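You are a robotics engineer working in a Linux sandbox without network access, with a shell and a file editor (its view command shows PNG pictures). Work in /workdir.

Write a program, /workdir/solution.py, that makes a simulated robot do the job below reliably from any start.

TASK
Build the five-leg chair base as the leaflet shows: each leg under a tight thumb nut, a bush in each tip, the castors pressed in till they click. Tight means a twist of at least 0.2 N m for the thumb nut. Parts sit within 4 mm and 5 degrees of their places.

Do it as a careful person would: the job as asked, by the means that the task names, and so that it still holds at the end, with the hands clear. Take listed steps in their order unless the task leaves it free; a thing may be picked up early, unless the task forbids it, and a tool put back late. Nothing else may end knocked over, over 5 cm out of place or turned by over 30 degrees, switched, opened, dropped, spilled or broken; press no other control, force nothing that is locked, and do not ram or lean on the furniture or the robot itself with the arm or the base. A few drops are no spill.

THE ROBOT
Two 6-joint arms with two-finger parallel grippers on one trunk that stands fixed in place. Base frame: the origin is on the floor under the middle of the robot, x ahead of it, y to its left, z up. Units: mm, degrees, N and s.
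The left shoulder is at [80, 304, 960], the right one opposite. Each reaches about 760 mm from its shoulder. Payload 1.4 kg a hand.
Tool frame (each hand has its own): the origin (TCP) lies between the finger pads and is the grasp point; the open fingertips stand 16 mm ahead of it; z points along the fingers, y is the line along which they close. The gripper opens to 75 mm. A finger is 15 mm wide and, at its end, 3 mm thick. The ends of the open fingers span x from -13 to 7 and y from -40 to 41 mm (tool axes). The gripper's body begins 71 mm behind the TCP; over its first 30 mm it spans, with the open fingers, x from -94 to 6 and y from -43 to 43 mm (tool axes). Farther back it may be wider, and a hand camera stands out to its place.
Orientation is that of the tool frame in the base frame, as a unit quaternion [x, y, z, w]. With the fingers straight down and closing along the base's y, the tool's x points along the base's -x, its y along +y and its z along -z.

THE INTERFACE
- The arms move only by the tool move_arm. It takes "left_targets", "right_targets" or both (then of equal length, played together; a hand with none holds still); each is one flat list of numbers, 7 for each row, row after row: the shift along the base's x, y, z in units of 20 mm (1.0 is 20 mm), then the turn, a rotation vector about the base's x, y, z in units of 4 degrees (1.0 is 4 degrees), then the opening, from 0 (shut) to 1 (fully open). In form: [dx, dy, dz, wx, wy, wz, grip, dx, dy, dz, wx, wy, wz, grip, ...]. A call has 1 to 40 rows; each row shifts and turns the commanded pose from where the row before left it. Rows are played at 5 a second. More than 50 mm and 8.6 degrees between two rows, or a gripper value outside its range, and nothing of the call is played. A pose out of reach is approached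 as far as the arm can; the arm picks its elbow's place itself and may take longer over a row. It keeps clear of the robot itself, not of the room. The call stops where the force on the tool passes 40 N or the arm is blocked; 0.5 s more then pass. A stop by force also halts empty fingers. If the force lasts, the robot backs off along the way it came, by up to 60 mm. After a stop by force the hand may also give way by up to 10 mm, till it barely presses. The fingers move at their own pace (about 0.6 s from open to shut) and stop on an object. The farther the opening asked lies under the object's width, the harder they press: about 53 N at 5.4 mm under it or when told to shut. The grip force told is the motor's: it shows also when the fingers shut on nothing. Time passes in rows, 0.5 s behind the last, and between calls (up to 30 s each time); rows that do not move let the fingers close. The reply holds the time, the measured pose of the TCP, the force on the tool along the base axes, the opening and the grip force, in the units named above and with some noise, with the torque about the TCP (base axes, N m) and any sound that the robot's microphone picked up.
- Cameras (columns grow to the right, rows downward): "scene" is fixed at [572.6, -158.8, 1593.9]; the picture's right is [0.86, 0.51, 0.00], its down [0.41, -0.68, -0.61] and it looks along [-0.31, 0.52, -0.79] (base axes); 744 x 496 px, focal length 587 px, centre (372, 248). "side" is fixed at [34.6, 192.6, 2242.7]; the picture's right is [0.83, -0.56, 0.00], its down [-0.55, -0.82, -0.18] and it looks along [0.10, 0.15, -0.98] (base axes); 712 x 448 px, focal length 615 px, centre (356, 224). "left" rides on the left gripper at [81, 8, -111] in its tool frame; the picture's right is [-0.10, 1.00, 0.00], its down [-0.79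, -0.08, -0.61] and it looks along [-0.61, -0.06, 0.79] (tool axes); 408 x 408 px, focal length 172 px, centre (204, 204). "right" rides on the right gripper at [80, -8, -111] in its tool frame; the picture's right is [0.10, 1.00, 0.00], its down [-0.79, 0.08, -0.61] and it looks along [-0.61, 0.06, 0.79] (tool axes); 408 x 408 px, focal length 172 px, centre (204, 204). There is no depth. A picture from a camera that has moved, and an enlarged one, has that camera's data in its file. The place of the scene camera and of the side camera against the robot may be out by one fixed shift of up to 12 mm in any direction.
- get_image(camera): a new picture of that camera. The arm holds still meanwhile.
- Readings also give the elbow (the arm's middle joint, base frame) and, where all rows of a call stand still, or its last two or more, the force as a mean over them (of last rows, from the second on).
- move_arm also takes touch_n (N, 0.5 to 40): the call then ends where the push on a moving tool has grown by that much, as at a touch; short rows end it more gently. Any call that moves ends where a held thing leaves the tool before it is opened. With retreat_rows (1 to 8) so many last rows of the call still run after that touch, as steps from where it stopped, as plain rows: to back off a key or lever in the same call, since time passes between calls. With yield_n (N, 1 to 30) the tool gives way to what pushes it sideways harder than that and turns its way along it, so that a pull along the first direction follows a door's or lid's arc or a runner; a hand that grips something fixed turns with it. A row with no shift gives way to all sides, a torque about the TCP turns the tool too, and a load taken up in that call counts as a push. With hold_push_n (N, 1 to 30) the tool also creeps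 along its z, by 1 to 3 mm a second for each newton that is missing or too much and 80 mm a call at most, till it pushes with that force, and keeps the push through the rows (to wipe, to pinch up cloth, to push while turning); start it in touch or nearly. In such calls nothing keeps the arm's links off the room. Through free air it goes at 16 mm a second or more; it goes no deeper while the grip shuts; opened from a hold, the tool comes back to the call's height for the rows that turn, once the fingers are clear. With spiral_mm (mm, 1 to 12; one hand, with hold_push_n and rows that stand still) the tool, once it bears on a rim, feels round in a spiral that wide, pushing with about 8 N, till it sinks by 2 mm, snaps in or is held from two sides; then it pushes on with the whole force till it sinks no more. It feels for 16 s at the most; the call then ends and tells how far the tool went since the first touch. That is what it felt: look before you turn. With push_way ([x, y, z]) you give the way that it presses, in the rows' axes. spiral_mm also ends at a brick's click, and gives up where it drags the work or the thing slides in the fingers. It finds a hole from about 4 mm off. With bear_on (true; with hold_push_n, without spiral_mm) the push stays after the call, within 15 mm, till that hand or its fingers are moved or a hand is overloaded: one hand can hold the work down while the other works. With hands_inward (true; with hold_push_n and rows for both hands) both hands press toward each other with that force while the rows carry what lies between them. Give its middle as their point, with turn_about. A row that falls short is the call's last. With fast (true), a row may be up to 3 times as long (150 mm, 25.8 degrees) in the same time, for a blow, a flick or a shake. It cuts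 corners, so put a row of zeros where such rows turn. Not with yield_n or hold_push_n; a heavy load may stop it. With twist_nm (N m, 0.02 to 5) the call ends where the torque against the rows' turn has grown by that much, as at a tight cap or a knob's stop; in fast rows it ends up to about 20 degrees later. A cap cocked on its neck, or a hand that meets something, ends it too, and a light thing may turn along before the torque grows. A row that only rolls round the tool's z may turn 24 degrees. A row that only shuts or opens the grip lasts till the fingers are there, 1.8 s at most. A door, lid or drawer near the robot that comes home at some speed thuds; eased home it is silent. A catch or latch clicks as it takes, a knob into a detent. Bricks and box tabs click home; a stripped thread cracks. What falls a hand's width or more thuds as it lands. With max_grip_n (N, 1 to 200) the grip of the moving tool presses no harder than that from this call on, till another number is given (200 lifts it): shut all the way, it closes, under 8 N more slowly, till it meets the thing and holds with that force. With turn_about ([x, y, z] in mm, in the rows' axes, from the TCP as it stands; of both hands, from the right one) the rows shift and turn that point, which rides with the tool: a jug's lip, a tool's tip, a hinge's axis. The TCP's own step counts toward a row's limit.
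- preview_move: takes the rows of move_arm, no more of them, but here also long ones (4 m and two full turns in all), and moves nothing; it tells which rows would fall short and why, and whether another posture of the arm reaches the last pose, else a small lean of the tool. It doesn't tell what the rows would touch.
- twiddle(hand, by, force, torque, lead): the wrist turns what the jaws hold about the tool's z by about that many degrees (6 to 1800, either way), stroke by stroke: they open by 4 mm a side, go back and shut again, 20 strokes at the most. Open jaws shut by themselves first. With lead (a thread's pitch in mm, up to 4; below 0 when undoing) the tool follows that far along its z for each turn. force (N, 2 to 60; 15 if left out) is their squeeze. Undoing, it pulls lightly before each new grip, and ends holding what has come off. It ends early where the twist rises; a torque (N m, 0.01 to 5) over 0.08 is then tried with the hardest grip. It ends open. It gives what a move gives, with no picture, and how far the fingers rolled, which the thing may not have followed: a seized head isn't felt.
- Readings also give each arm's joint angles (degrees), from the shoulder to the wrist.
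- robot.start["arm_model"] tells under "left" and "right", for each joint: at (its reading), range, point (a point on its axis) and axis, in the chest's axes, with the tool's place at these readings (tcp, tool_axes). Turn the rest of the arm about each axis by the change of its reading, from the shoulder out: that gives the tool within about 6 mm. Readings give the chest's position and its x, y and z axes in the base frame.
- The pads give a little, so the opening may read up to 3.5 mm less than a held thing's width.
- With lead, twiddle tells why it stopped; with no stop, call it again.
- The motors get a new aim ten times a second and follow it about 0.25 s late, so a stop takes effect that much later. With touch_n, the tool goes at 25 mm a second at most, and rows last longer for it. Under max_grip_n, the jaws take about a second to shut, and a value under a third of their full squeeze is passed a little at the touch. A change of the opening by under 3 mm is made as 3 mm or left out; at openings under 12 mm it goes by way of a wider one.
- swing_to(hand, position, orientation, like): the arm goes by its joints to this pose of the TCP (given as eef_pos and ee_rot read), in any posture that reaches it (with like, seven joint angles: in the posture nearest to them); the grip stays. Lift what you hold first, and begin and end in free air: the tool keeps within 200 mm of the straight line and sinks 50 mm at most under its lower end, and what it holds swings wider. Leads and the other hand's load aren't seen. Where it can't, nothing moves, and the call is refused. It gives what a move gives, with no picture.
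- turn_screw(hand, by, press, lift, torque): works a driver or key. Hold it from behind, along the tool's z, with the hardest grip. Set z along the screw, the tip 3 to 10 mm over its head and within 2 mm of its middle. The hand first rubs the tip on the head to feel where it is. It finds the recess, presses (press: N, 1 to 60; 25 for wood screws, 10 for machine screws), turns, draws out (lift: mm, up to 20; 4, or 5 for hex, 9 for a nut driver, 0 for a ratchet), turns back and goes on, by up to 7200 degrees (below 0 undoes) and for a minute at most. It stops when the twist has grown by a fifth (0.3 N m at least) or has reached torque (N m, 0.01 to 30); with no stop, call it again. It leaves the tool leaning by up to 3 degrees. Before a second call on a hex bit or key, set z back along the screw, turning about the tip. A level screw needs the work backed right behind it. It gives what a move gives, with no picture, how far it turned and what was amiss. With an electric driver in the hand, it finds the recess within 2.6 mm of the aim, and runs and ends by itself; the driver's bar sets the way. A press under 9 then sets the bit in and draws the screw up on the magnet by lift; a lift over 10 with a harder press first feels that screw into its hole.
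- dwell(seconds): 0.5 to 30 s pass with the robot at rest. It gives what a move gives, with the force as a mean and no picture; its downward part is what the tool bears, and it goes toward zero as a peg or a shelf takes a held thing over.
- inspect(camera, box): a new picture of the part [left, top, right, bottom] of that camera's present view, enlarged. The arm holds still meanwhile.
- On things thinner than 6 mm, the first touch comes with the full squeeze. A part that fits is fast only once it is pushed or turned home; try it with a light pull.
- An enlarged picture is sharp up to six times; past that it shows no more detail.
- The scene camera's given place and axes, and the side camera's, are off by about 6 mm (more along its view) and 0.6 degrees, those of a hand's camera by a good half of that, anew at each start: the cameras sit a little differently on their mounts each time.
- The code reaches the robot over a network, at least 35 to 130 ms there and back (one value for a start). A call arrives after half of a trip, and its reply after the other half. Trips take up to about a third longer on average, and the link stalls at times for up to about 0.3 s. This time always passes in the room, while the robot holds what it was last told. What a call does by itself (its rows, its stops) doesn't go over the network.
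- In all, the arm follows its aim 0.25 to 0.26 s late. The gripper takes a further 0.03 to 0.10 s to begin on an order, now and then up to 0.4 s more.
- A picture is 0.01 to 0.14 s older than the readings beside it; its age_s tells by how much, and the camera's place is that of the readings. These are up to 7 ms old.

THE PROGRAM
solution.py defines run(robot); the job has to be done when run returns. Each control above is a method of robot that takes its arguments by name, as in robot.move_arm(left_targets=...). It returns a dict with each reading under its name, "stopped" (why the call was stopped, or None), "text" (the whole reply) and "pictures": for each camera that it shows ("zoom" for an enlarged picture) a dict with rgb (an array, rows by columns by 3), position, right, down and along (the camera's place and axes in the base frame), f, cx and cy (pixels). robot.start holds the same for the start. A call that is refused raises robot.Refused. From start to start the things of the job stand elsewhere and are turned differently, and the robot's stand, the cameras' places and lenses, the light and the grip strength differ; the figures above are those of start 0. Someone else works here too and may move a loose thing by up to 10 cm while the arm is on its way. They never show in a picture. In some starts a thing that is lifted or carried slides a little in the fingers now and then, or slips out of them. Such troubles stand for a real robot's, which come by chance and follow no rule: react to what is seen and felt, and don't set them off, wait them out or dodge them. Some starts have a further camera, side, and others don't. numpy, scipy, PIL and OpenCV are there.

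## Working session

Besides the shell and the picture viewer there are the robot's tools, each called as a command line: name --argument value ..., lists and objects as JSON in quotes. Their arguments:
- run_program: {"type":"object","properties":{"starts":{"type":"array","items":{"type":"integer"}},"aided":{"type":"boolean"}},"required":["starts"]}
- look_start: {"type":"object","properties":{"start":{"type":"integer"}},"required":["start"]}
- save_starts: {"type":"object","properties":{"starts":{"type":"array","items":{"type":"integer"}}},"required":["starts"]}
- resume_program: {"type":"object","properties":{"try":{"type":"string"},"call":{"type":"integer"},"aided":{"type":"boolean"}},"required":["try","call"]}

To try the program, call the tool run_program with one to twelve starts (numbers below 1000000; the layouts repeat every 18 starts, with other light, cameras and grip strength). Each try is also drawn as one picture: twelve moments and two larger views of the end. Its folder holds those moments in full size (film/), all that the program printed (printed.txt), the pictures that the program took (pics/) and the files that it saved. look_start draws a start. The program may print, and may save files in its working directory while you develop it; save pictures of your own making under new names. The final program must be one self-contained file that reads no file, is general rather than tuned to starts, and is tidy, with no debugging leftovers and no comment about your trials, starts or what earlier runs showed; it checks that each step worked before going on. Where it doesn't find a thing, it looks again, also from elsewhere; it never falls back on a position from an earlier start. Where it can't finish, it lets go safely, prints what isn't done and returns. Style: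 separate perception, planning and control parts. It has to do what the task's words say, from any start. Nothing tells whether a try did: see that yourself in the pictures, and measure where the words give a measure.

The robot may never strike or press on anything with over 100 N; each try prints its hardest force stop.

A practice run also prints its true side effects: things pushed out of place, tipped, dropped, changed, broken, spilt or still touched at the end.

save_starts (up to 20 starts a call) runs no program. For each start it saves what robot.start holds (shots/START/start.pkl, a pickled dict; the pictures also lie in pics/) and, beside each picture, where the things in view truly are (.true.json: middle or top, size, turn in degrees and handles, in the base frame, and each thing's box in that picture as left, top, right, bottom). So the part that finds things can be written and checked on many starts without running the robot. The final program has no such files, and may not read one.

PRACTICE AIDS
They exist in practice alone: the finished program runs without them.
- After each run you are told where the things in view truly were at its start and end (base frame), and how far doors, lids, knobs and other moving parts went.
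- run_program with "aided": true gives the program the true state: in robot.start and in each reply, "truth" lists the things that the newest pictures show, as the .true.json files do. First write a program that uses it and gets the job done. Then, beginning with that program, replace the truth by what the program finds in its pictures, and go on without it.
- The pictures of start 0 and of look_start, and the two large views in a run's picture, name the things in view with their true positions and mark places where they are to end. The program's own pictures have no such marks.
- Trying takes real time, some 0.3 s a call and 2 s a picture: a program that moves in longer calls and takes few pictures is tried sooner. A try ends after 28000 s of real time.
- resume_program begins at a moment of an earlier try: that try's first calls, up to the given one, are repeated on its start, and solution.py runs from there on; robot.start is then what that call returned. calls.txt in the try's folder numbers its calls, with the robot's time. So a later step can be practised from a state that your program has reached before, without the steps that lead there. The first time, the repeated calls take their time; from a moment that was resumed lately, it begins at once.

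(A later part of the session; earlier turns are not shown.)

```bash
cd /workdir; sed -n '/^class Fit/,$p' m/30_vision.py; sed -n 1,48p m/50_space.py; sed -n '/^def leg_shape/,/^def /p' m/20_models.py
```

```text
class Fit:
    """Moves cameras and bodies until the bodies' edges lie on those in the views.

    freedom maps each camera or body that may move to a 6 x 6 matrix whose columns
    are its likely shifts and turns. Bodies under screens only hide others.
    """

    EDGE_NOISE, SHAPE_NOISE = 0.6, 0.3          # pixels and mm

    def __init__(self, views, bodies, freedom, reaches=(8, 6, 4, 3, 2, 2), screens=()):
        self.views, self.bodies = views, bodies
        self.screens = [body for body in screens if body not in bodies]
        self.columns = {thing: slice(6 * k, 6 * k + 6) for k, thing in enumerate(freedom)}
        self.freedom, self.starts = freedom, {thing: thing.pose for thing in freedom}
        self.state = np.zeros(6 * len(freedom))
        self.information = np.eye(len(self.state))
        for number, reach in enumerate(reaches):
            if number % 2 == 0:
                self._choose_edges()
            matches = self._match(reach)
            for _ in range(3 if freedom else 0):
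                self._step(matches, reach)
        self._rate(self._match(2.5))

    def _choose_edges(self):
        solids = [solid for body in self.bodies + self.screens for solid in body.solids()]
        edges = [(view, body, *visible_edges(view, body, solids))
                 for view in self.views for body in self.bodies]
        self.edges = [entry for entry in edges if len(entry[2])]

    def _match(self, reach):
        return [match_edges(view, transform(body.pose, points), tangents @ body.pose[:3, :3].T, reach)
                for view, body, points, tangents in self.edges]

    def _step(self, matches, reach):
        information, pull = np.eye(len(self.state)), self.state.copy()
        for (view, body, points, _), (places, normals, weights) in zip(self.edges, matches):
            placed = transform(body.pose, points)
            local = view.local(placed)
            misses = ((view.project(placed) - places) * normals).sum(1)
            slopes = np.c_[normals, -(normals * local[:, :2]).sum(1) / local[:, 2]]
            slopes = (slopes * view.focal / local[:, 2:]) @ view.camera.pose[:3, :3].T
            rows = np.zeros((len(points), len(self.state)))
            for thing, sign in ((body, 1), (view.camera, -1)):
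                if thing in self.freedom:
                    turns = np.radians(np.cross(placed - thing.position, slopes))
                    rows[:, self.columns[thing]] = sign * np.c_[slopes, turns] @ self.freedom[thing]
            noise = np.hypot(self.EDGE_NOISE, self.SHAPE_NOISE * view.focal / local[:, 2])
            weights = weights / (1 + (misses / np.maximum(noise, reach / 4)) ** 2) / noise ** 2
            information += rows.T @ (rows * weights[:, None])
            pull += rows.T @ (weights * misses)
        self.state -= np.linalg.solve(information, pull)
        self.information = information
        for thing, start in self.starts.items():
            thing.pose = nudge(self.freedom[thing] @ self.state[self.columns[thing]], start[:3, 3]) @ start

    def _rate(self, matches):
        self.seen = {body: 0 for body in self.bodies}
        self.hits = {body: 0.0 for body in self.bodies}
        for (view, body, points, _), (places, _, weights) in zip(self.edges, matches):
            misses = length(view.project(transform(body.pose, points)) - places)
            tolerance = 0.9 + 0.2 * view.scale(body.position)
            self.seen[body] += len(points)
            self.hits[body] += (weights * (misses < tolerance)).sum()

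    def support(self, body=None):
        """The share of a body's visible edge points (or of all) that lie on an edge."""
        bodies = self.bodies if body is None else [body]
        return sum(self.hits[b] for b in bodies) / max(sum(self.seen[b] for b in bodies), 1)

    def covariance(self, thing):
        columns, freedom = self.columns[thing], self.freedom[thing]
        return freedom @ np.linalg.inv(self.information)[columns, columns] @ freedom.T


def grid(*axes):
    """All combinations of the values of the axes, as one array for each axis."""
    return [values.ravel() for values in np.meshgrid(*axes)]


def placed_edges(view, bodies, screens):
    """The edge points and tangents (base frame) of all the bodies, as far as they show in a view."""
    solids = [solid for body in [*bodies, *screens] for solid in body.solids()]
    edges = [(body.pose, *visible_edges(view, body, solids)) for body in bodies]
    return (np.concatenate([transform(pose, points) for pose, points, _ in edges]),
            np.concatenate([tangents @ pose[:3, :3].T for pose, _, tangents in edges]))


def find_shift(view, bodies, screens):
    """How far bodies that stand together truly are beside their places, by a search in a close view."""
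    camera, start, results = view.camera, view.camera.pose, []
    points, tangents = placed_edges(view, bodies, screens)
    x, y = grid(*[np.arange(-8, 8.1, 1.0)] * 2)
    shifts = np.c_[x, y, 0 * x]
    scores = view.agreement(points + shifts[:, None], tangents, 5).sum(1)
    for _ in range(3):
        best = shifts[scores.argmax()]
        scores[length(shifts - best) < 2.2] = -np.inf
        camera.pose = shift(*-best) @ start
        fit = Fit([view], bodies, {camera: sliding(1.5, 0)}, (6, 4, 3, 2), screens)
        results.append((sum(fit.hits.values()) - 0.5 * length(best), start[:3, 3] - camera.position))
    camera.pose = start
    return max(results, key=lambda result: result[0])[1]


def find_camera(view, bodies, covariance, screens=()):
    """Fits a view's camera to known bodies, after a search over its turn if that is unsure."""
    camera, start = view.camera, view.camera.pose
    reach = min(2.5 * np.sqrt(np.diag(covariance)[3:].max()), 10.5)
    if reach > 1.5:
        points, tangents = (edges[::2] for edges in placed_edges(view, bodies, screens))
        steps = np.arange(-reach, reach + 0.1, 1.3)
        turns = Rotation.from_rotvec(np.transpose(grid(steps, steps, steps)), degrees=True).as_matrix()
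        scores = view.agreement((points - camera.position) @ turns + camera.position, tangents @ turns, 4).sum(1)
        starts = [make_pose(camera.position, turns[k] @ start[:3, :3]) for k in np.argsort(-scores)[[0, 3, 9]]]
        freedom = loosely(12, 2)
    else:
        starts, freedom = [start], 2 * np.linalg.cholesky(covariance)
    results = []
    for camera.pose in starts:
        results.append((Fit([view], bodies, {camera: freedom}, (9, 7, 5, 4, 3, 2, 2), screens), camera.pose))
    fit, camera.pose = max(results, key=lambda result: sum(result[0].hits.values()))
    return fit


# =============================================================================
# Planning: free space and routes
# =============================================================================

class Relief:
    """The height of whatever stands at each place of a grid."""

    CELL, CORNER, SIZE = 2.0, np.array([-400.0, -800.0]), np.array([700, 1000])

    def __init__(self, heights):
        self.heights = np.broadcast_to(np.float32(heights), self.SIZE).copy()
        self._widened = {}

    def _cells(self, points):
        return np.clip(np.round((points[..., :2] - self.CORNER) / self.CELL), 0, self.SIZE - 1).astype(int)

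    def plus(self, bodies):
        relief = Relief(self.heights)
        for solid in (solid for body in bodies for solid in body.solids()):
            middle, reach = solid[0][:3, 3], abs(solid[0][:3, :3]) @ solid[1]
            low, high = self._cells(middle - reach), self._cells(middle + reach) + 1
            rows, columns = grid(np.arange(low[0], high[0]), np.arange(low[1], high[1]))
            starts = np.c_[self.CORNER + self.CELL * np.c_[rows, columns], np.zeros(len(rows))]
            enter, leave = crossing(solid, starts, np.tile(UP, (len(rows), 1)))
            relief.heights[rows, columns] = np.maximum(relief.heights[rows, columns], leave * (leave > enter))
        return relief

    def top(self, points, margin=0):
        """The greatest height within margin of each point."""
        if margin not in self._widened:
            across = 2 * int(margin / self.CELL) + 1
            disc = cv2.getStructuringElement(cv2.MORPH_ELLIPSE, (across, across))
            self._widened[margin] = cv2.dilate(self.heights, disc)
        cells = self._cells(points)
        return self._widened[margin][cells[..., 0], cells[..., 1]]

    def gap(self, poses, points, margin):
        """How far the points, at each of the poses, are above all within margin of them."""
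        placed = transform(poses, points)
        return (placed[..., 2] - self.top(placed, margin)).min(-1)


def joint_line(start, goal, step=6.5):
    count = int(abs(goal - start).max() / step) + 1
    return start + np.linspace(0, 1, count + 1)[1:, None] * (goal - start)

def leg_shape():
    """A leg along x with the socket at +x; the origin is under its middle."""
    shape = Shape()
    shape.block((-83.5, LEG_SOCKET), (-12.4, 12.4), (0, LEG_HEIGHT))
    shape.rod(LEG_SOCKET, (0, LEG_HEIGHT), 14.4)
    shape.outline(LEG_SOCKET, (0, LEG_HEIGHT), 14.4, 4)
    for z in (0.2, LEG_HEIGHT - 0.2):
        for y in (-12.4, 12.4):
            shape.line([-83.5, y, z], [61, y, z], 18)
        shape.line([-83.5, -12.4, z], [-83.5, 12.4, z], 6)
        shape.circle(LEG_SOCKET, z, 14.4, 18, (-120, 120))
    for y in (-12.4, 12.4):
        shape.line([-83.5, y, 0], [-83.5, y, LEG_HEIGHT], 4)
    shape.circles(LEG_HOLE, [(0.6, 4.55, 14), (LEG_HEIGHT - 0.6, 4.55, 14)])
    shape.circle(LEG_SOCKET, LEG_HEIGHT - 0.9, 8.58, 24)
    return shape


def nut_shape():
```

```bash
cd /workdir; ls; wc -l m/*; cat ed.py; cat build.py
```

```text
build.py
cmd.py
cs.py
dev.py
devrun.py
e1.py
e2.py
e3.py
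ed.py
exp1.py
exp2.py
exp3.py
exp4.py
fit1.pkl
fit1.py
fit2.pkl
fit2.py
fit3.py
fit4.py
fit5.py
fit6.py
im.py
jl.py
kinfit.py
last.sh
m
m_033
m_034
m_044
m_051
mon.sh
mont.py
p1.py
p2.py
pics
plot.py
rt.py
runs
shots
show.py
solution.py
src
st.py
start0
t1.py
t10.py
t11.py
t12.py
t13.py
t14.py
t15.py
t16.py
t17.py
t18.py
t19.py
t2.py
t20.py
t21.py
t22.py
t23.py
t24.py
t25.py
t26.py
t27.py
t28.py
t29.py
t3.py
t30.py
t31.py
t32.py
t33.py
t34.py
t35.py
t36.py
t37.py
t38.py
t39.py
t4.py
t40.py
t41.py
t42.py
t43.py
t44.py
t45.py
t46.py
t47.py
t48.py
t49.py
t5.py
t50.py
t51.py
t6.py
t7.py
t8.py
t9.py
tab.py
tr.py
v
x
    20 m/00_head.py
   104 m/10_geometry.py
   402 m/20_models.py
    68 m/25_errors.py
   344 m/30_vision.py
    64 m/35_search.py
   304 m/40_parts.py
   145 m/45_scene.py
    88 m/50_space.py
   416 m/55_grasps.py
   227 m/60_control.py
   309 m/70_looking.py
   358 m/75_skills.py
   145 m/80_job.py
  2994 total
def sub(f,a,b,n=1):
    f='/workdir/m/'+f if '/' not in f else f
    s=open(f).read();assert a in s,(f,a);open(f,'w').write(s.replace(a,b,n))
def between(f,a,b,new):
    f='/workdir/m/'+f if '/' not in f else f
    s=open(f).read();i=s.index(a);j=s.index(b,i+1) if b else len(s);open(f,'w').write(s[:i]+new+s[j:])
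import sys,glob,os
src=''.join(open(f).read() for f in sorted(glob.glob('/workdir/m/*.py')))
if len(sys.argv)>1: src+='\n'+open('/workdir/devrun.py').read()+'\n'+''.join(open(f).read()+'\n' for f in sys.argv[1:])
open('/workdir/solution.py','w').write(src)
compile(src,'solution.py','exec')
```

```bash
cd /workdir; cat m/75_skills.py
```

```text
# =============================================================================
# Control: handling loose things
# =============================================================================

FULL_GRIP, LIGHT_GRIP = 200, 14     # N


class Handler:
    """Picks parts up, puts them down and slides things; each step is checked, and a failed one raises Trouble."""

    def __init__(self, shop):
        self.shop, self.scene = shop, shop.scene

    def _approach(self, move):
        """Looks at the part from over the move's first tool pose; returns how it lies off the plan, if not by much."""
        arm, part, planned = move.arm, move.part, move.part.pose
        tips = transform(move.tools[0], finger_points(move.opening))[:, 2].min()
        self.shop.travel(arm, raised(arm.errors, move.tools[0], part.points()[:, 2].max() - tips + 16), move.opening)
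        place = self.scene.place_under(part.kind, part.pose)
        if place is not None:
            self.shop.watch_seat(arm, part.kind, place)
        elif not self.shop.recheck(arm, part):
            raise Trouble(f"the {part.kind} is not where it was")
        offset = difference(part.pose, planned)
        return part.pose @ inverse(planned) if length(offset[:3]) < 6 and length(offset[3:]) < 8 else None

    def grasp(self, pick):
        """Shuts the fingers on a part and returns guesses at its hold; none if the pick must be planned anew."""
        arm, part, motion = pick.arm, pick.part, self._approach(pick)
        if motion is None:
            return []
        arm.lower(motion @ pick.tools[0], pick.pinch)
        arm.set_grip(0, max_grip_n=FULL_GRIP)
        if not -5 < arm.width - pick.width < 8:
            raise Trouble(f"the fingers missed the {part.kind}")
        as_it_lay = inverse(arm.tool) @ part.pose @ pick.twin
        slip = difference(as_it_lay @ inverse(pick.hold) @ shift(*pick.pinch), shift(*pick.pinch))
        squared = nudge(slip * [1, 0, 1, 0, 1, 0], pick.pinch) @ pick.hold
        self.scene.loose.remove(part)
        arm.load, arm.hold = part, squared
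        return [squared, shift(y=-slip[1]) @ as_it_lay]

    def pick_up(self, arm, guesses):
        """Lifts the part that has been grasped, unless it is caught, and measures its hold."""
        part, before = arm.load, arm.tool[2, 3]
        arm.lift(36, 5)
        if arm.tool[2, 3] < before + 23:
            self.scene.loose.append(part)
            arm.release(12, 30)
            raise Trouble(f"the {part.kind} does not come up")
        self.shop.measure_hold(arm, guesses=guesses)

    def put_down(self, arm, pose):
        part, hold = arm.load, arm.hold
        self.shop.travel(arm, shift(z=16) @ pose @ inverse(hold))
        self.shop.register(arm, self.shop.measure_hold(arm, 0.0)[:1])
        if has_slid(hold, arm.hold):
            pose = self._way_down(arm)
            self.shop.travel(arm, shift(z=16) @ pose @ inverse(arm.hold))
        arm.lower(pose @ inverse(arm.hold), transform(arm.hold, MIDDLES[part.kind]))
        part.pose = arm.load_pose
        self.scene.loose.append(part)
        arm.release(16, 40)
        if not self.shop.recheck(arm, part):
            raise Trouble(f"the {part.kind} did not stay where it was put")

    def get_clear(self, arm):
        """Takes the hand up from wherever it is, and puts down what it carries."""
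        arm.anchor()
        if arm.load:
            arm.set_grip(0, max_grip_n=FULL_GRIP)
            arm.load = arm.load if arm.width > 5 else None
        if not arm.load:
            arm.set_grip(arm.width + 12)
        arm.lift(max(self.scene.level + 110 - arm.tool[2, 3], 30))
        if arm.load:
            self.shop.measure_hold(arm, 0.0)
            self.put_down(arm, self._way_down(arm))

    def _way_down(self, arm):
        return Planner(self.scene, [arm], arm.load.kind, [], True).destination(arm)[1]

    def drag(self, drag):
        """Bears lightly on the far rim of a part with the shut fingers and pulls it along."""
        arm, part, motion = drag.arm, drag.part, self._approach(drag)
        if motion is None:
            return
        start = shift(*transform(motion, middle(part)) - middle(part)) @ drag.tools[0]
        way, tip = drag.tools[-1, :3, 3] - drag.tools[0, :3, 3], FINGERTIP * UP
        arm.approach(shift(z=6) @ start, tip)
        arm.approach(start, tip, touching=True)
        arm.go_on()
        arm.go(arm.line(shift(*way) @ arm.tool, 3), force=1.0 * unit(way) - drag.weight * UP)
        part.pose = shift(*way) @ part.pose
        arm.lift(30)
        if not self.shop.recheck(arm, part):
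            raise Trouble(f"the {part.kind} did not follow the fingers")

    def shift_hub(self, arm, way):
        """Slides the hub with its jig, pulling no harder than it takes."""
        scene, shop, pinch = self.scene, self.shop, 12 * UP
        tool, width = hub_grasp(scene, arm, way)
        shop.travel(arm, shift(z=35) @ tool, width + 11)
        before = scene.hub.pose
        shop.observe(arm, {scene.hub: sliding(3, 1)}, [(transform(tool, pinch), 60)])
        arm.lower(scene.hub.pose @ inverse(before) @ tool, pinch)
        arm.set_grip(0, max_grip_n=FULL_GRIP)
        start, force = arm.tool, 4.0
        for _ in range(30):
            rest = (start[:3, 3] + way - arm.tool[:3, 3]) * [1, 1, 0]
            if rest @ unit(way) < 5 or arm.width < width - 9 or force > 22:
                break
            aim = shift(*way - rest + 8 * unit(rest)) @ start
            if arm.push(aim, force * unit(rest) + min(force, 10) * UP, transform(aim, pinch)):
                break
            if length((start[:3, 3] + way - arm.tool[:3, 3])[:2]) > length(rest) - 3:
                force += 2
        arm.set_grip(0, 2)
        scene.carry(shift(*(arm.tool[:3, 3] - start[:3, 3]) * [1, 1, 0]))
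        arm.release(11, 60)
        shop.relocate_hub(arm)


# =============================================================================
# Control: fitting the parts
# =============================================================================

# How far past the rim a part must have sunk to count as in, and the height from which it needs no more stirring.
WELL_IN = {"leg": 7.0, "nut": 2.4, "bush": 6.0, "castor": 7.5}
DEEP = {"leg": 7.5, "bush": 9.0, "castor": 9.0}


class Feeler:
    """The odds that the way in lies so far beside where it seems to be, given the pecks that have missed."""

    SPOTS = np.c_[(*grid(*[np.arange(-7, 7.1, 0.5)] * 2), np.zeros(29 ** 2))]

    def __init__(self, sight):
        along, across, _ = transform(turn_z(-heading(sight)), self.SPOTS).T
        self.odds = (1 + (along / 1.8) ** 2 + (across / 1.2) ** 2) ** -2

    def _catches(self, places):
        return np.exp(-(length(self.SPOTS[:, :2] - places[..., None, :2]) / 1.7) ** 2)

    def aim(self):
        return self.SPOTS[(self._catches(self.SPOTS) @ self.odds).argmax()]

    def missed(self, place):
        self.odds = self.odds * (1 - 0.85 * self._catches(place))


class Seating:
    """Brings the part in an arm's fingers home at a place; pose is that of its seat, turned to suit the hand."""

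    PECKS = 14
    PRESSES = (12, 20, 28, 36, 44)      # N
    SHOVES = (54, 64, 76)               # N; these end in a stop by force, so they have to be quick

    def __init__(self, shop, arm, place, pose):
        self.shop, self.scene, self.arm, self.place = shop, shop.scene, arm, place
        self.kind, self.first_hold, self.aside = arm.load.kind, arm.hold, np.zeros(3)
        turn = heading((inverse(self.scene.seat(self.kind, place)) @ pose)[:3, 0])
        self.twin, self.entered = turn_z(turn * (self.kind != "leg")), False

    @property
    def tip(self):
        """The part's tip in the tool frame."""
        return transform(self.arm.hold, TIPS[self.kind])

    def offset(self):
        return self.scene.offset(self.kind, self.place, self.arm.load_pose)

    def goal(self, height):
        """The tool's pose with the part at that height over its seat."""
        seat = self.scene.seat(self.kind, self.place)
        return shift(*self.aside + height * UP) @ seat @ self.twin @ inverse(self.arm.hold)

    def enter(self):
        """Feels for the way in with light pecks, first where the camera has it and then round about."""
        arm, kind = self.arm, self.kind
        self.shop.travel(arm, self.goal(ENTRY[kind] + HOVER[kind] + 21), rest=0)
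        feeler = Feeler(transform(arm.tool, self.tip) - (arm.tool @ arm.errors.mount())[:3, 3])
        for number in range(self.PECKS):
            if number % 2 == 0 or kind == "castor":
                self._line_up()
            landing = self._touch_down(feeler.aim())
            if self._gives_way():
                self.entered = True
                return
            feeler.missed(landing)
        raise Trouble(f"the {kind} does not find its way in")

    def _line_up(self):
        """Holds the part over its stud or hole and measures both, again if they were not where expected."""
        arm, kind, self.aside = self.arm, self.kind, np.zeros(3)
        height = ENTRY[kind] + HOVER[kind]
        for _ in range(3):
            arm.approach(self.goal(height), self.tip)
            self.shop.watch_seat(arm, kind, self.place)
            if has_slid(self.first_hold, arm.hold) and not (kind == "castor" and self._is_free(self.goal(0))):
                raise Trouble(f"the {kind} has slid in the fingers")
            off = difference(arm.tool, self.goal(height))
            if length(self.offset()[:2]) < 4 and abs(off[2]) < 5 and length(off[3:]) < 3.5:
                return

    def _is_free(self, tools):
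        return np.isfinite(pose_costs(self.arm, tools, self.arm.width, self.scene.relief()))

    def _touch_down(self, aside):
        """Brings the tip down to the rim, that far beside the middle; returns where it has truly come."""
        if self.kind != "castor":
            self.aside = aside
            return aside + self.arm.approach(self.goal(ENTRY[self.kind] - 2), self.tip, touching=True)
        # A stem that meets the rim swings away from the axle, so it had better land on the axle's side.
        self.aside = aside + 0.7 * self.arm.load_pose[:3, 0] * [1, 1, 0]
        return aside + self.arm.lower(self.goal(CASTOR_STEM + 2), self.tip, 1.2)

    def _gives_way(self):
        """Goes on down as long as the part follows, and tells whether that takes it well in."""
        arm, rim, now = self.arm, ENTRY[self.kind], self.offset()[2]
        while True:
            arm.go_on()
            if self.kind == "castor" and self.offset()[2] < rim - 2:
                self.shop.measure_hold(arm, 0.0)
                if angle_between(arm.load_pose[:3, 2], UP) > 7 or length(self.offset()[:2]) > 6:
                    return False
            before, now = now, self.offset()[2]
            if now < rim - WELL_IN[self.kind]:
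                return True
            if now > before - 1.5:
                return False

    def _sink(self, height, force, stirs):
        """Pushes the part gently down to that height, stirring harder each time it catches; returns its height."""
        catches, now = 0, self.offset()[2]
        while now > height and catches <= stirs:
            stir, wiggle = catches * (2.0 if self.kind == "leg" else 1.2), min(1.2 + 0.8 * catches, 3)
            self.arm.push(self.goal(max(now - 5, -1)), -(force + catches) * UP, transform(self.arm.tool, self.tip),
                          stir, wiggle)
            before, now = now, self.offset()[2]
            if now > before - 1:
                catches += 1 if now > DEEP[self.kind] else stirs + 1
        return now

    def finish(self):
        """Brings home a part that has found its way in, lets go and checks it; it is never lifted out again."""
        arm, kind, key = self.arm, self.kind, (self.kind, self.place)
        arm.load, self.aside, whole = None, np.clip(self.offset(), -3, 3) * [1, 1, 0], True
        if kind == "nut":
            Screwing(self.scene, arm, self.place).run(np.clip(self.offset()[2], 0, 9))
            self.scene.fast.add(key)
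        elif kind == "castor":
            self._sink(0.5, 3, 3)
            steep = angle_between(arm.tool[:3, 2], -UP) < PRESSING_TILT + 3
            whole = (steep or not self.entered) and (self._swivel() or key in self.scene.askew)
            if whole and (key in self.scene.fast or self._press()):
                self.scene.fast.add(key)
                self._swivel()
        else:
            self._swivel()
            self._sink(0.5, 3, 3)
        arm.release(12, 50 if kind == "castor" else 30)
        if not self.shop.examine(arm, kind, self.place) or (whole and key not in self.scene.fitted):
            raise Trouble(f"the {kind} does not sit at its place")

    def _swivel(self):
        """Turns the part about its tip toward the heading that it is to have, and tells whether it got there."""
        arm = self.arm
        turn = -self.scene.swing(self.kind, self.place, arm.load_pose)
        if abs(turn) < 1.5:
            return True
        angles = np.linspace(0, turn, int(abs(turn) / 5) + 2)[1:]
        tools = about_upright(transform(arm.tool, self.tip), angles) @ arm.tool
        free = np.logical_and.accumulate(self._is_free(tools))
        if free.any():
            arm.go(arm.joints_for(tools[free]))
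        return free.all()

    def _press(self):
        """Presses a castor in ever harder till it clicks, and tells whether it did.

        The fingers bear on the axle, beside the stem, which would jam under a push straight down. So the push is
        aimed from the axle at the stem's lower end, and the castor is wiggled about its stem meanwhile.
        """
        arm, castor, start = self.arm, self.arm.load_pose, self.arm.tool
        axle, ease = transform(castor, CASTOR_AXLE), arm.joints + arm.BIAS
        lead = arm.lead(unit(transform(castor, -0.7 * CASTOR_STEM * UP) - axle), axle)
        wiggle = arm.joints_for(about_upright(castor[:3, 3], 1.0) @ start) - arm.joints_for(start)
        arm.clicked = False
        for force in self.PRESSES + self.SHOVES:
            shove = force in self.SHOVES
            forces = [30] * 4 + [force] * 3 if shove else [force] * 8
            turns = np.zeros(7) if shove else np.array([0, 0, 1, 1, -1, -1, 0, 0]) * force / 9
            arm.send(ease + np.outer(forces, lead) + np.outer(turns, wiggle), fast=shove)
            if arm.clicked or length(self.offset()) > 22:
                break
        arm.send([ease] * 3)
        return arm.clicked


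class Screwing:
    """Runs a nut down its stud with a light grip, which slips when it bears, and tightens it with a hard one."""

    TIGHT = 0.5             # N m as the motors read it, which leaves room for their friction
    PITCH = 1.25
    GRASP_HEIGHT = 20.0     # of the TCP over the nut's foot

    def __init__(self, scene, arm, place):
        self.arm, self.seat = arm, scene.seat("nut", place)[:3, 3]

    def run(self, height):
        twists = []
        self.arm.set_grip(0, max_grip_n=LIGHT_GRIP)
        while height > -1.5:
            try:
                height -= self._stroke(2.0 * (not twists))
            except Trouble:         # the fingers slide round a nut that bears, which may end the stroke
                break
            twists.append(self.arm.moment[2])
            if len(twists) > 2 and height < 3.5 and twists[-1] > np.median(twists[:-1]) + 0.09:
                break
            self._regrip(max(height, 0), STROKE, LIGHT_GRIP)
        self._tighten()

    def _stroke(self, sink):
        """Turns the nut down as far as the wrist goes, and returns by how much it should have sunk."""
        arm, start = self.arm, self.arm.tool
        angle = STROKE + hand_roll(arm.side, start)
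        travel, shares = angle / 360 * self.PITCH, np.linspace(0, 1, int(abs(angle) / 8) + 2)[1:]
        tools = shift(z=-(travel + sink) * shares) @ about_upright(self.seat, -angle * shares) @ start
        arm.go(arm.joints_for(tools), force=np.zeros(3))
        return travel

    def _regrip(self, height, roll, grip):
        """Opens the fingers, rolls the hand back and takes the nut anew, with its foot at that height."""
        arm = self.arm
        arm.set_grip(38, 2)
        now = hand_roll(arm.side, arm.tool)
        rolls = heading(self.seat - shoulder(arm.side)) + np.linspace(now, roll, int(abs(roll - now) / 8) + 2)[1:]
        place = shift(*self.seat + (height + self.GRASP_HEIGHT) * UP)
        arm.go(arm.joints_for(place @ turn_z(rolls) @ FINGERS_DOWN @ shift(-Grasps.PAD_MIDDLE)))
        arm.set_grip(0, max_grip_n=grip)
        if not 20 < arm.width < 30:
            raise Trouble("the fingers missed the nut on its stud")

    def _tighten(self):
        arm = self.arm
        for _ in range(8):
            self._regrip(0, 30, FULL_GRIP)
            for lead in itertools.chain((3, 5, 7, 8, 9), itertools.repeat(10, 10)):
                arm.send([arm.joints_for(about_upright(self.seat, -lead) @ arm.tool) + arm.BIAS] * 4)
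                if arm.moment[2] > self.TIGHT and lead >= 7:
                    return
                if hand_roll(arm.side, arm.tool) < -60:
                    break
        raise Trouble("the nut does not get tight")
```

```bash
cd /workdir; cat m/80_job.py
```

```text
# =============================================================================
# The job
# =============================================================================

class Job:
    """Fits the parts kind by kind, and gets back to a known state after each trouble."""

    MOVES = 30              # at most, for each kind of part
    HUB_SHIFTS = 6
    SEARCHES = [(300.0, (-30, 30)), (240.0, (-35, 0, 35)), (340.0, (-10, 42))]      # distance and angles aside

    def __init__(self, robot):
        self.robot, self.shop = robot, Workshop(robot)
        self.arms = list(self.shop.arms.values())
        self.scene = self.handler = None
        self.failures = []          # tool poses of moves that went wrong
        self.seat = None            # kind and place at which a hand is at work
        self.counts = collections.Counter()

    def do(self):
        shop = self.shop
        shop.get_ready()
        self.scene, self.handler = shop.scene, Handler(shop)
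        shop.survey(shop.tiles())
        self.place_hub(7)
        self.work()
        for place in PLACES:
            if ("castor", place) in self.scene.fitted:
                self.seat = "castor", place
                self.attempt(shop.visit, *self.seat)
        self.work()

    def place_hub(self, gain):
        while self.counts["hub"] < self.HUB_SHIFTS and (way := hub_goal(self.scene, gain)) is not None:
            self.counts["hub"] += 1
            self.attempt(self.handler.shift_hub, self.shop.arms["left"], way)

    def work(self):
        """Goes on with the first kind of part that is still wanted somewhere, till there is none."""
        while kinds := [kind for kind in ORDER if self.scene.open_places(kind) and self.counts[kind] < self.MOVES]:
            self.counts[kinds[0]] += 1
            self.advance(kinds[0])

    def advance(self, kind):
        move = choose_move(self.scene, self.arms, kind, self.scene.open_places(kind), self.failures)
        if move is None:
            self.search(kind)
        elif not self.attempt(self.carry_out, move):
            self.failures.append(move.tools[0])

    def carry_out(self, move):
        if isinstance(move, Drag):
            return self.handler.drag(move)
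        arm, kind = move.arm, move.part.kind
        place = self.scene.place_under(kind, move.part.pose)
        self.seat = None if place is None else (kind, place)
        guesses = self.handler.grasp(move)
        if not guesses:
            return None
        if self.seat:
            self.counts[self.seat] += 1
            if kind == "castor" and self.counts[self.seat] > 2:
                self.scene.askew.add(self.seat)
            return Seating(self.shop, arm, place, arm.load_pose).finish()
        self.handler.pick_up(arm, guesses)
        move.planner.relief = self.scene.relief()
        place, pose = move.planner.destination(arm)
        if place is None:
            return self.handler.put_down(arm, pose)
        self.seat, seating = (kind, place), Seating(self.shop, arm, place, pose)
        seating.enter()
        return seating.finish()

    def search(self, kind):
        """Looks into the open seats and over the whole table, each time from elsewhere; at last gives the kind up."""
        number = self.counts[kind, "searches"]
        self.counts[kind, "searches"] += 1
        if number == len(self.SEARCHES):
            self.counts[kind] = self.MOVES
            return
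        self.place_hub(30)
        for place in self.scene.open_places(kind):
            self.attempt(self.shop.visit, kind, place)
        if self.scene.open_places(kind):
            self.attempt(self.shop.survey, self.shop.tiles(), TILE / 2, *self.SEARCHES[number], True)

    def attempt(self, step, *arguments):
        try:
            step(*arguments)
            return True
        except Exception as trouble:
            print(f"trouble: {trouble}")
            self.recover()
            return False
        finally:
            self.seat = None

    def recover(self):
        """Frees the hands, and looks again round where they were and at the seat they worked at."""
        shop, scene = self.shop, self.scene
        places = [np.r_[arm.tool[:2, 3], scene.level] for arm in self.arms if arm.side not in shop.parked]
        for _ in range(4):
            try:
                self.clear_hands()
                shop.relocate_board()
                if self.seat:
                    shop.visit(*self.seat)
                for half, distance, asides, thorough in ((130, 330, (-17, 17), False), (170, 300, (-32, 32), True)):
                    if not thorough or any(scene.missing(kind) > 0 for kind in ORDER):
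                        shop.survey(places, half, distance, asides, thorough)
                return
            except Exception as trouble:
                print(f"trouble: {trouble}")
        raise Trouble("the hands do not get clear")

    def clear_hands(self):
        for arm in self.arms:
            if arm.side not in self.shop.parked:
                self.handler.get_clear(arm)

    def finish(self):
        """Leaves the hands empty and out of the way, and tells what is not done."""
        with contextlib.suppress(Trouble, self.robot.Refused):
            if any(arm.load for arm in self.arms):
                self.clear_hands()
        with contextlib.suppress(Trouble, self.robot.Refused):
            self.shop.park(*self.arms)
        fitted = collections.Counter(kind for kind, _ in (self.scene.fitted if self.scene else ()))
        for kind in ORDER:
            if fitted[kind] < len(PLACES):
                print(f"not done: {len(PLACES) - fitted[kind]} of the {len(PLACES)} places lack their {kind}")
        for (kind, place), part in self.scene.fitted.items() if self.scene else ():
            if abs(swing := self.scene.swing(kind, place, part.pose)) > 5:
                print(f"not done: a {kind} is in, but turned by {abs(swing):.0f} degrees")


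def run(robot):
    job = Job(robot)
    try:
        job.do()
    except Exception as trouble:
        print(f"gave up: {trouble}")
    job.finish()
```

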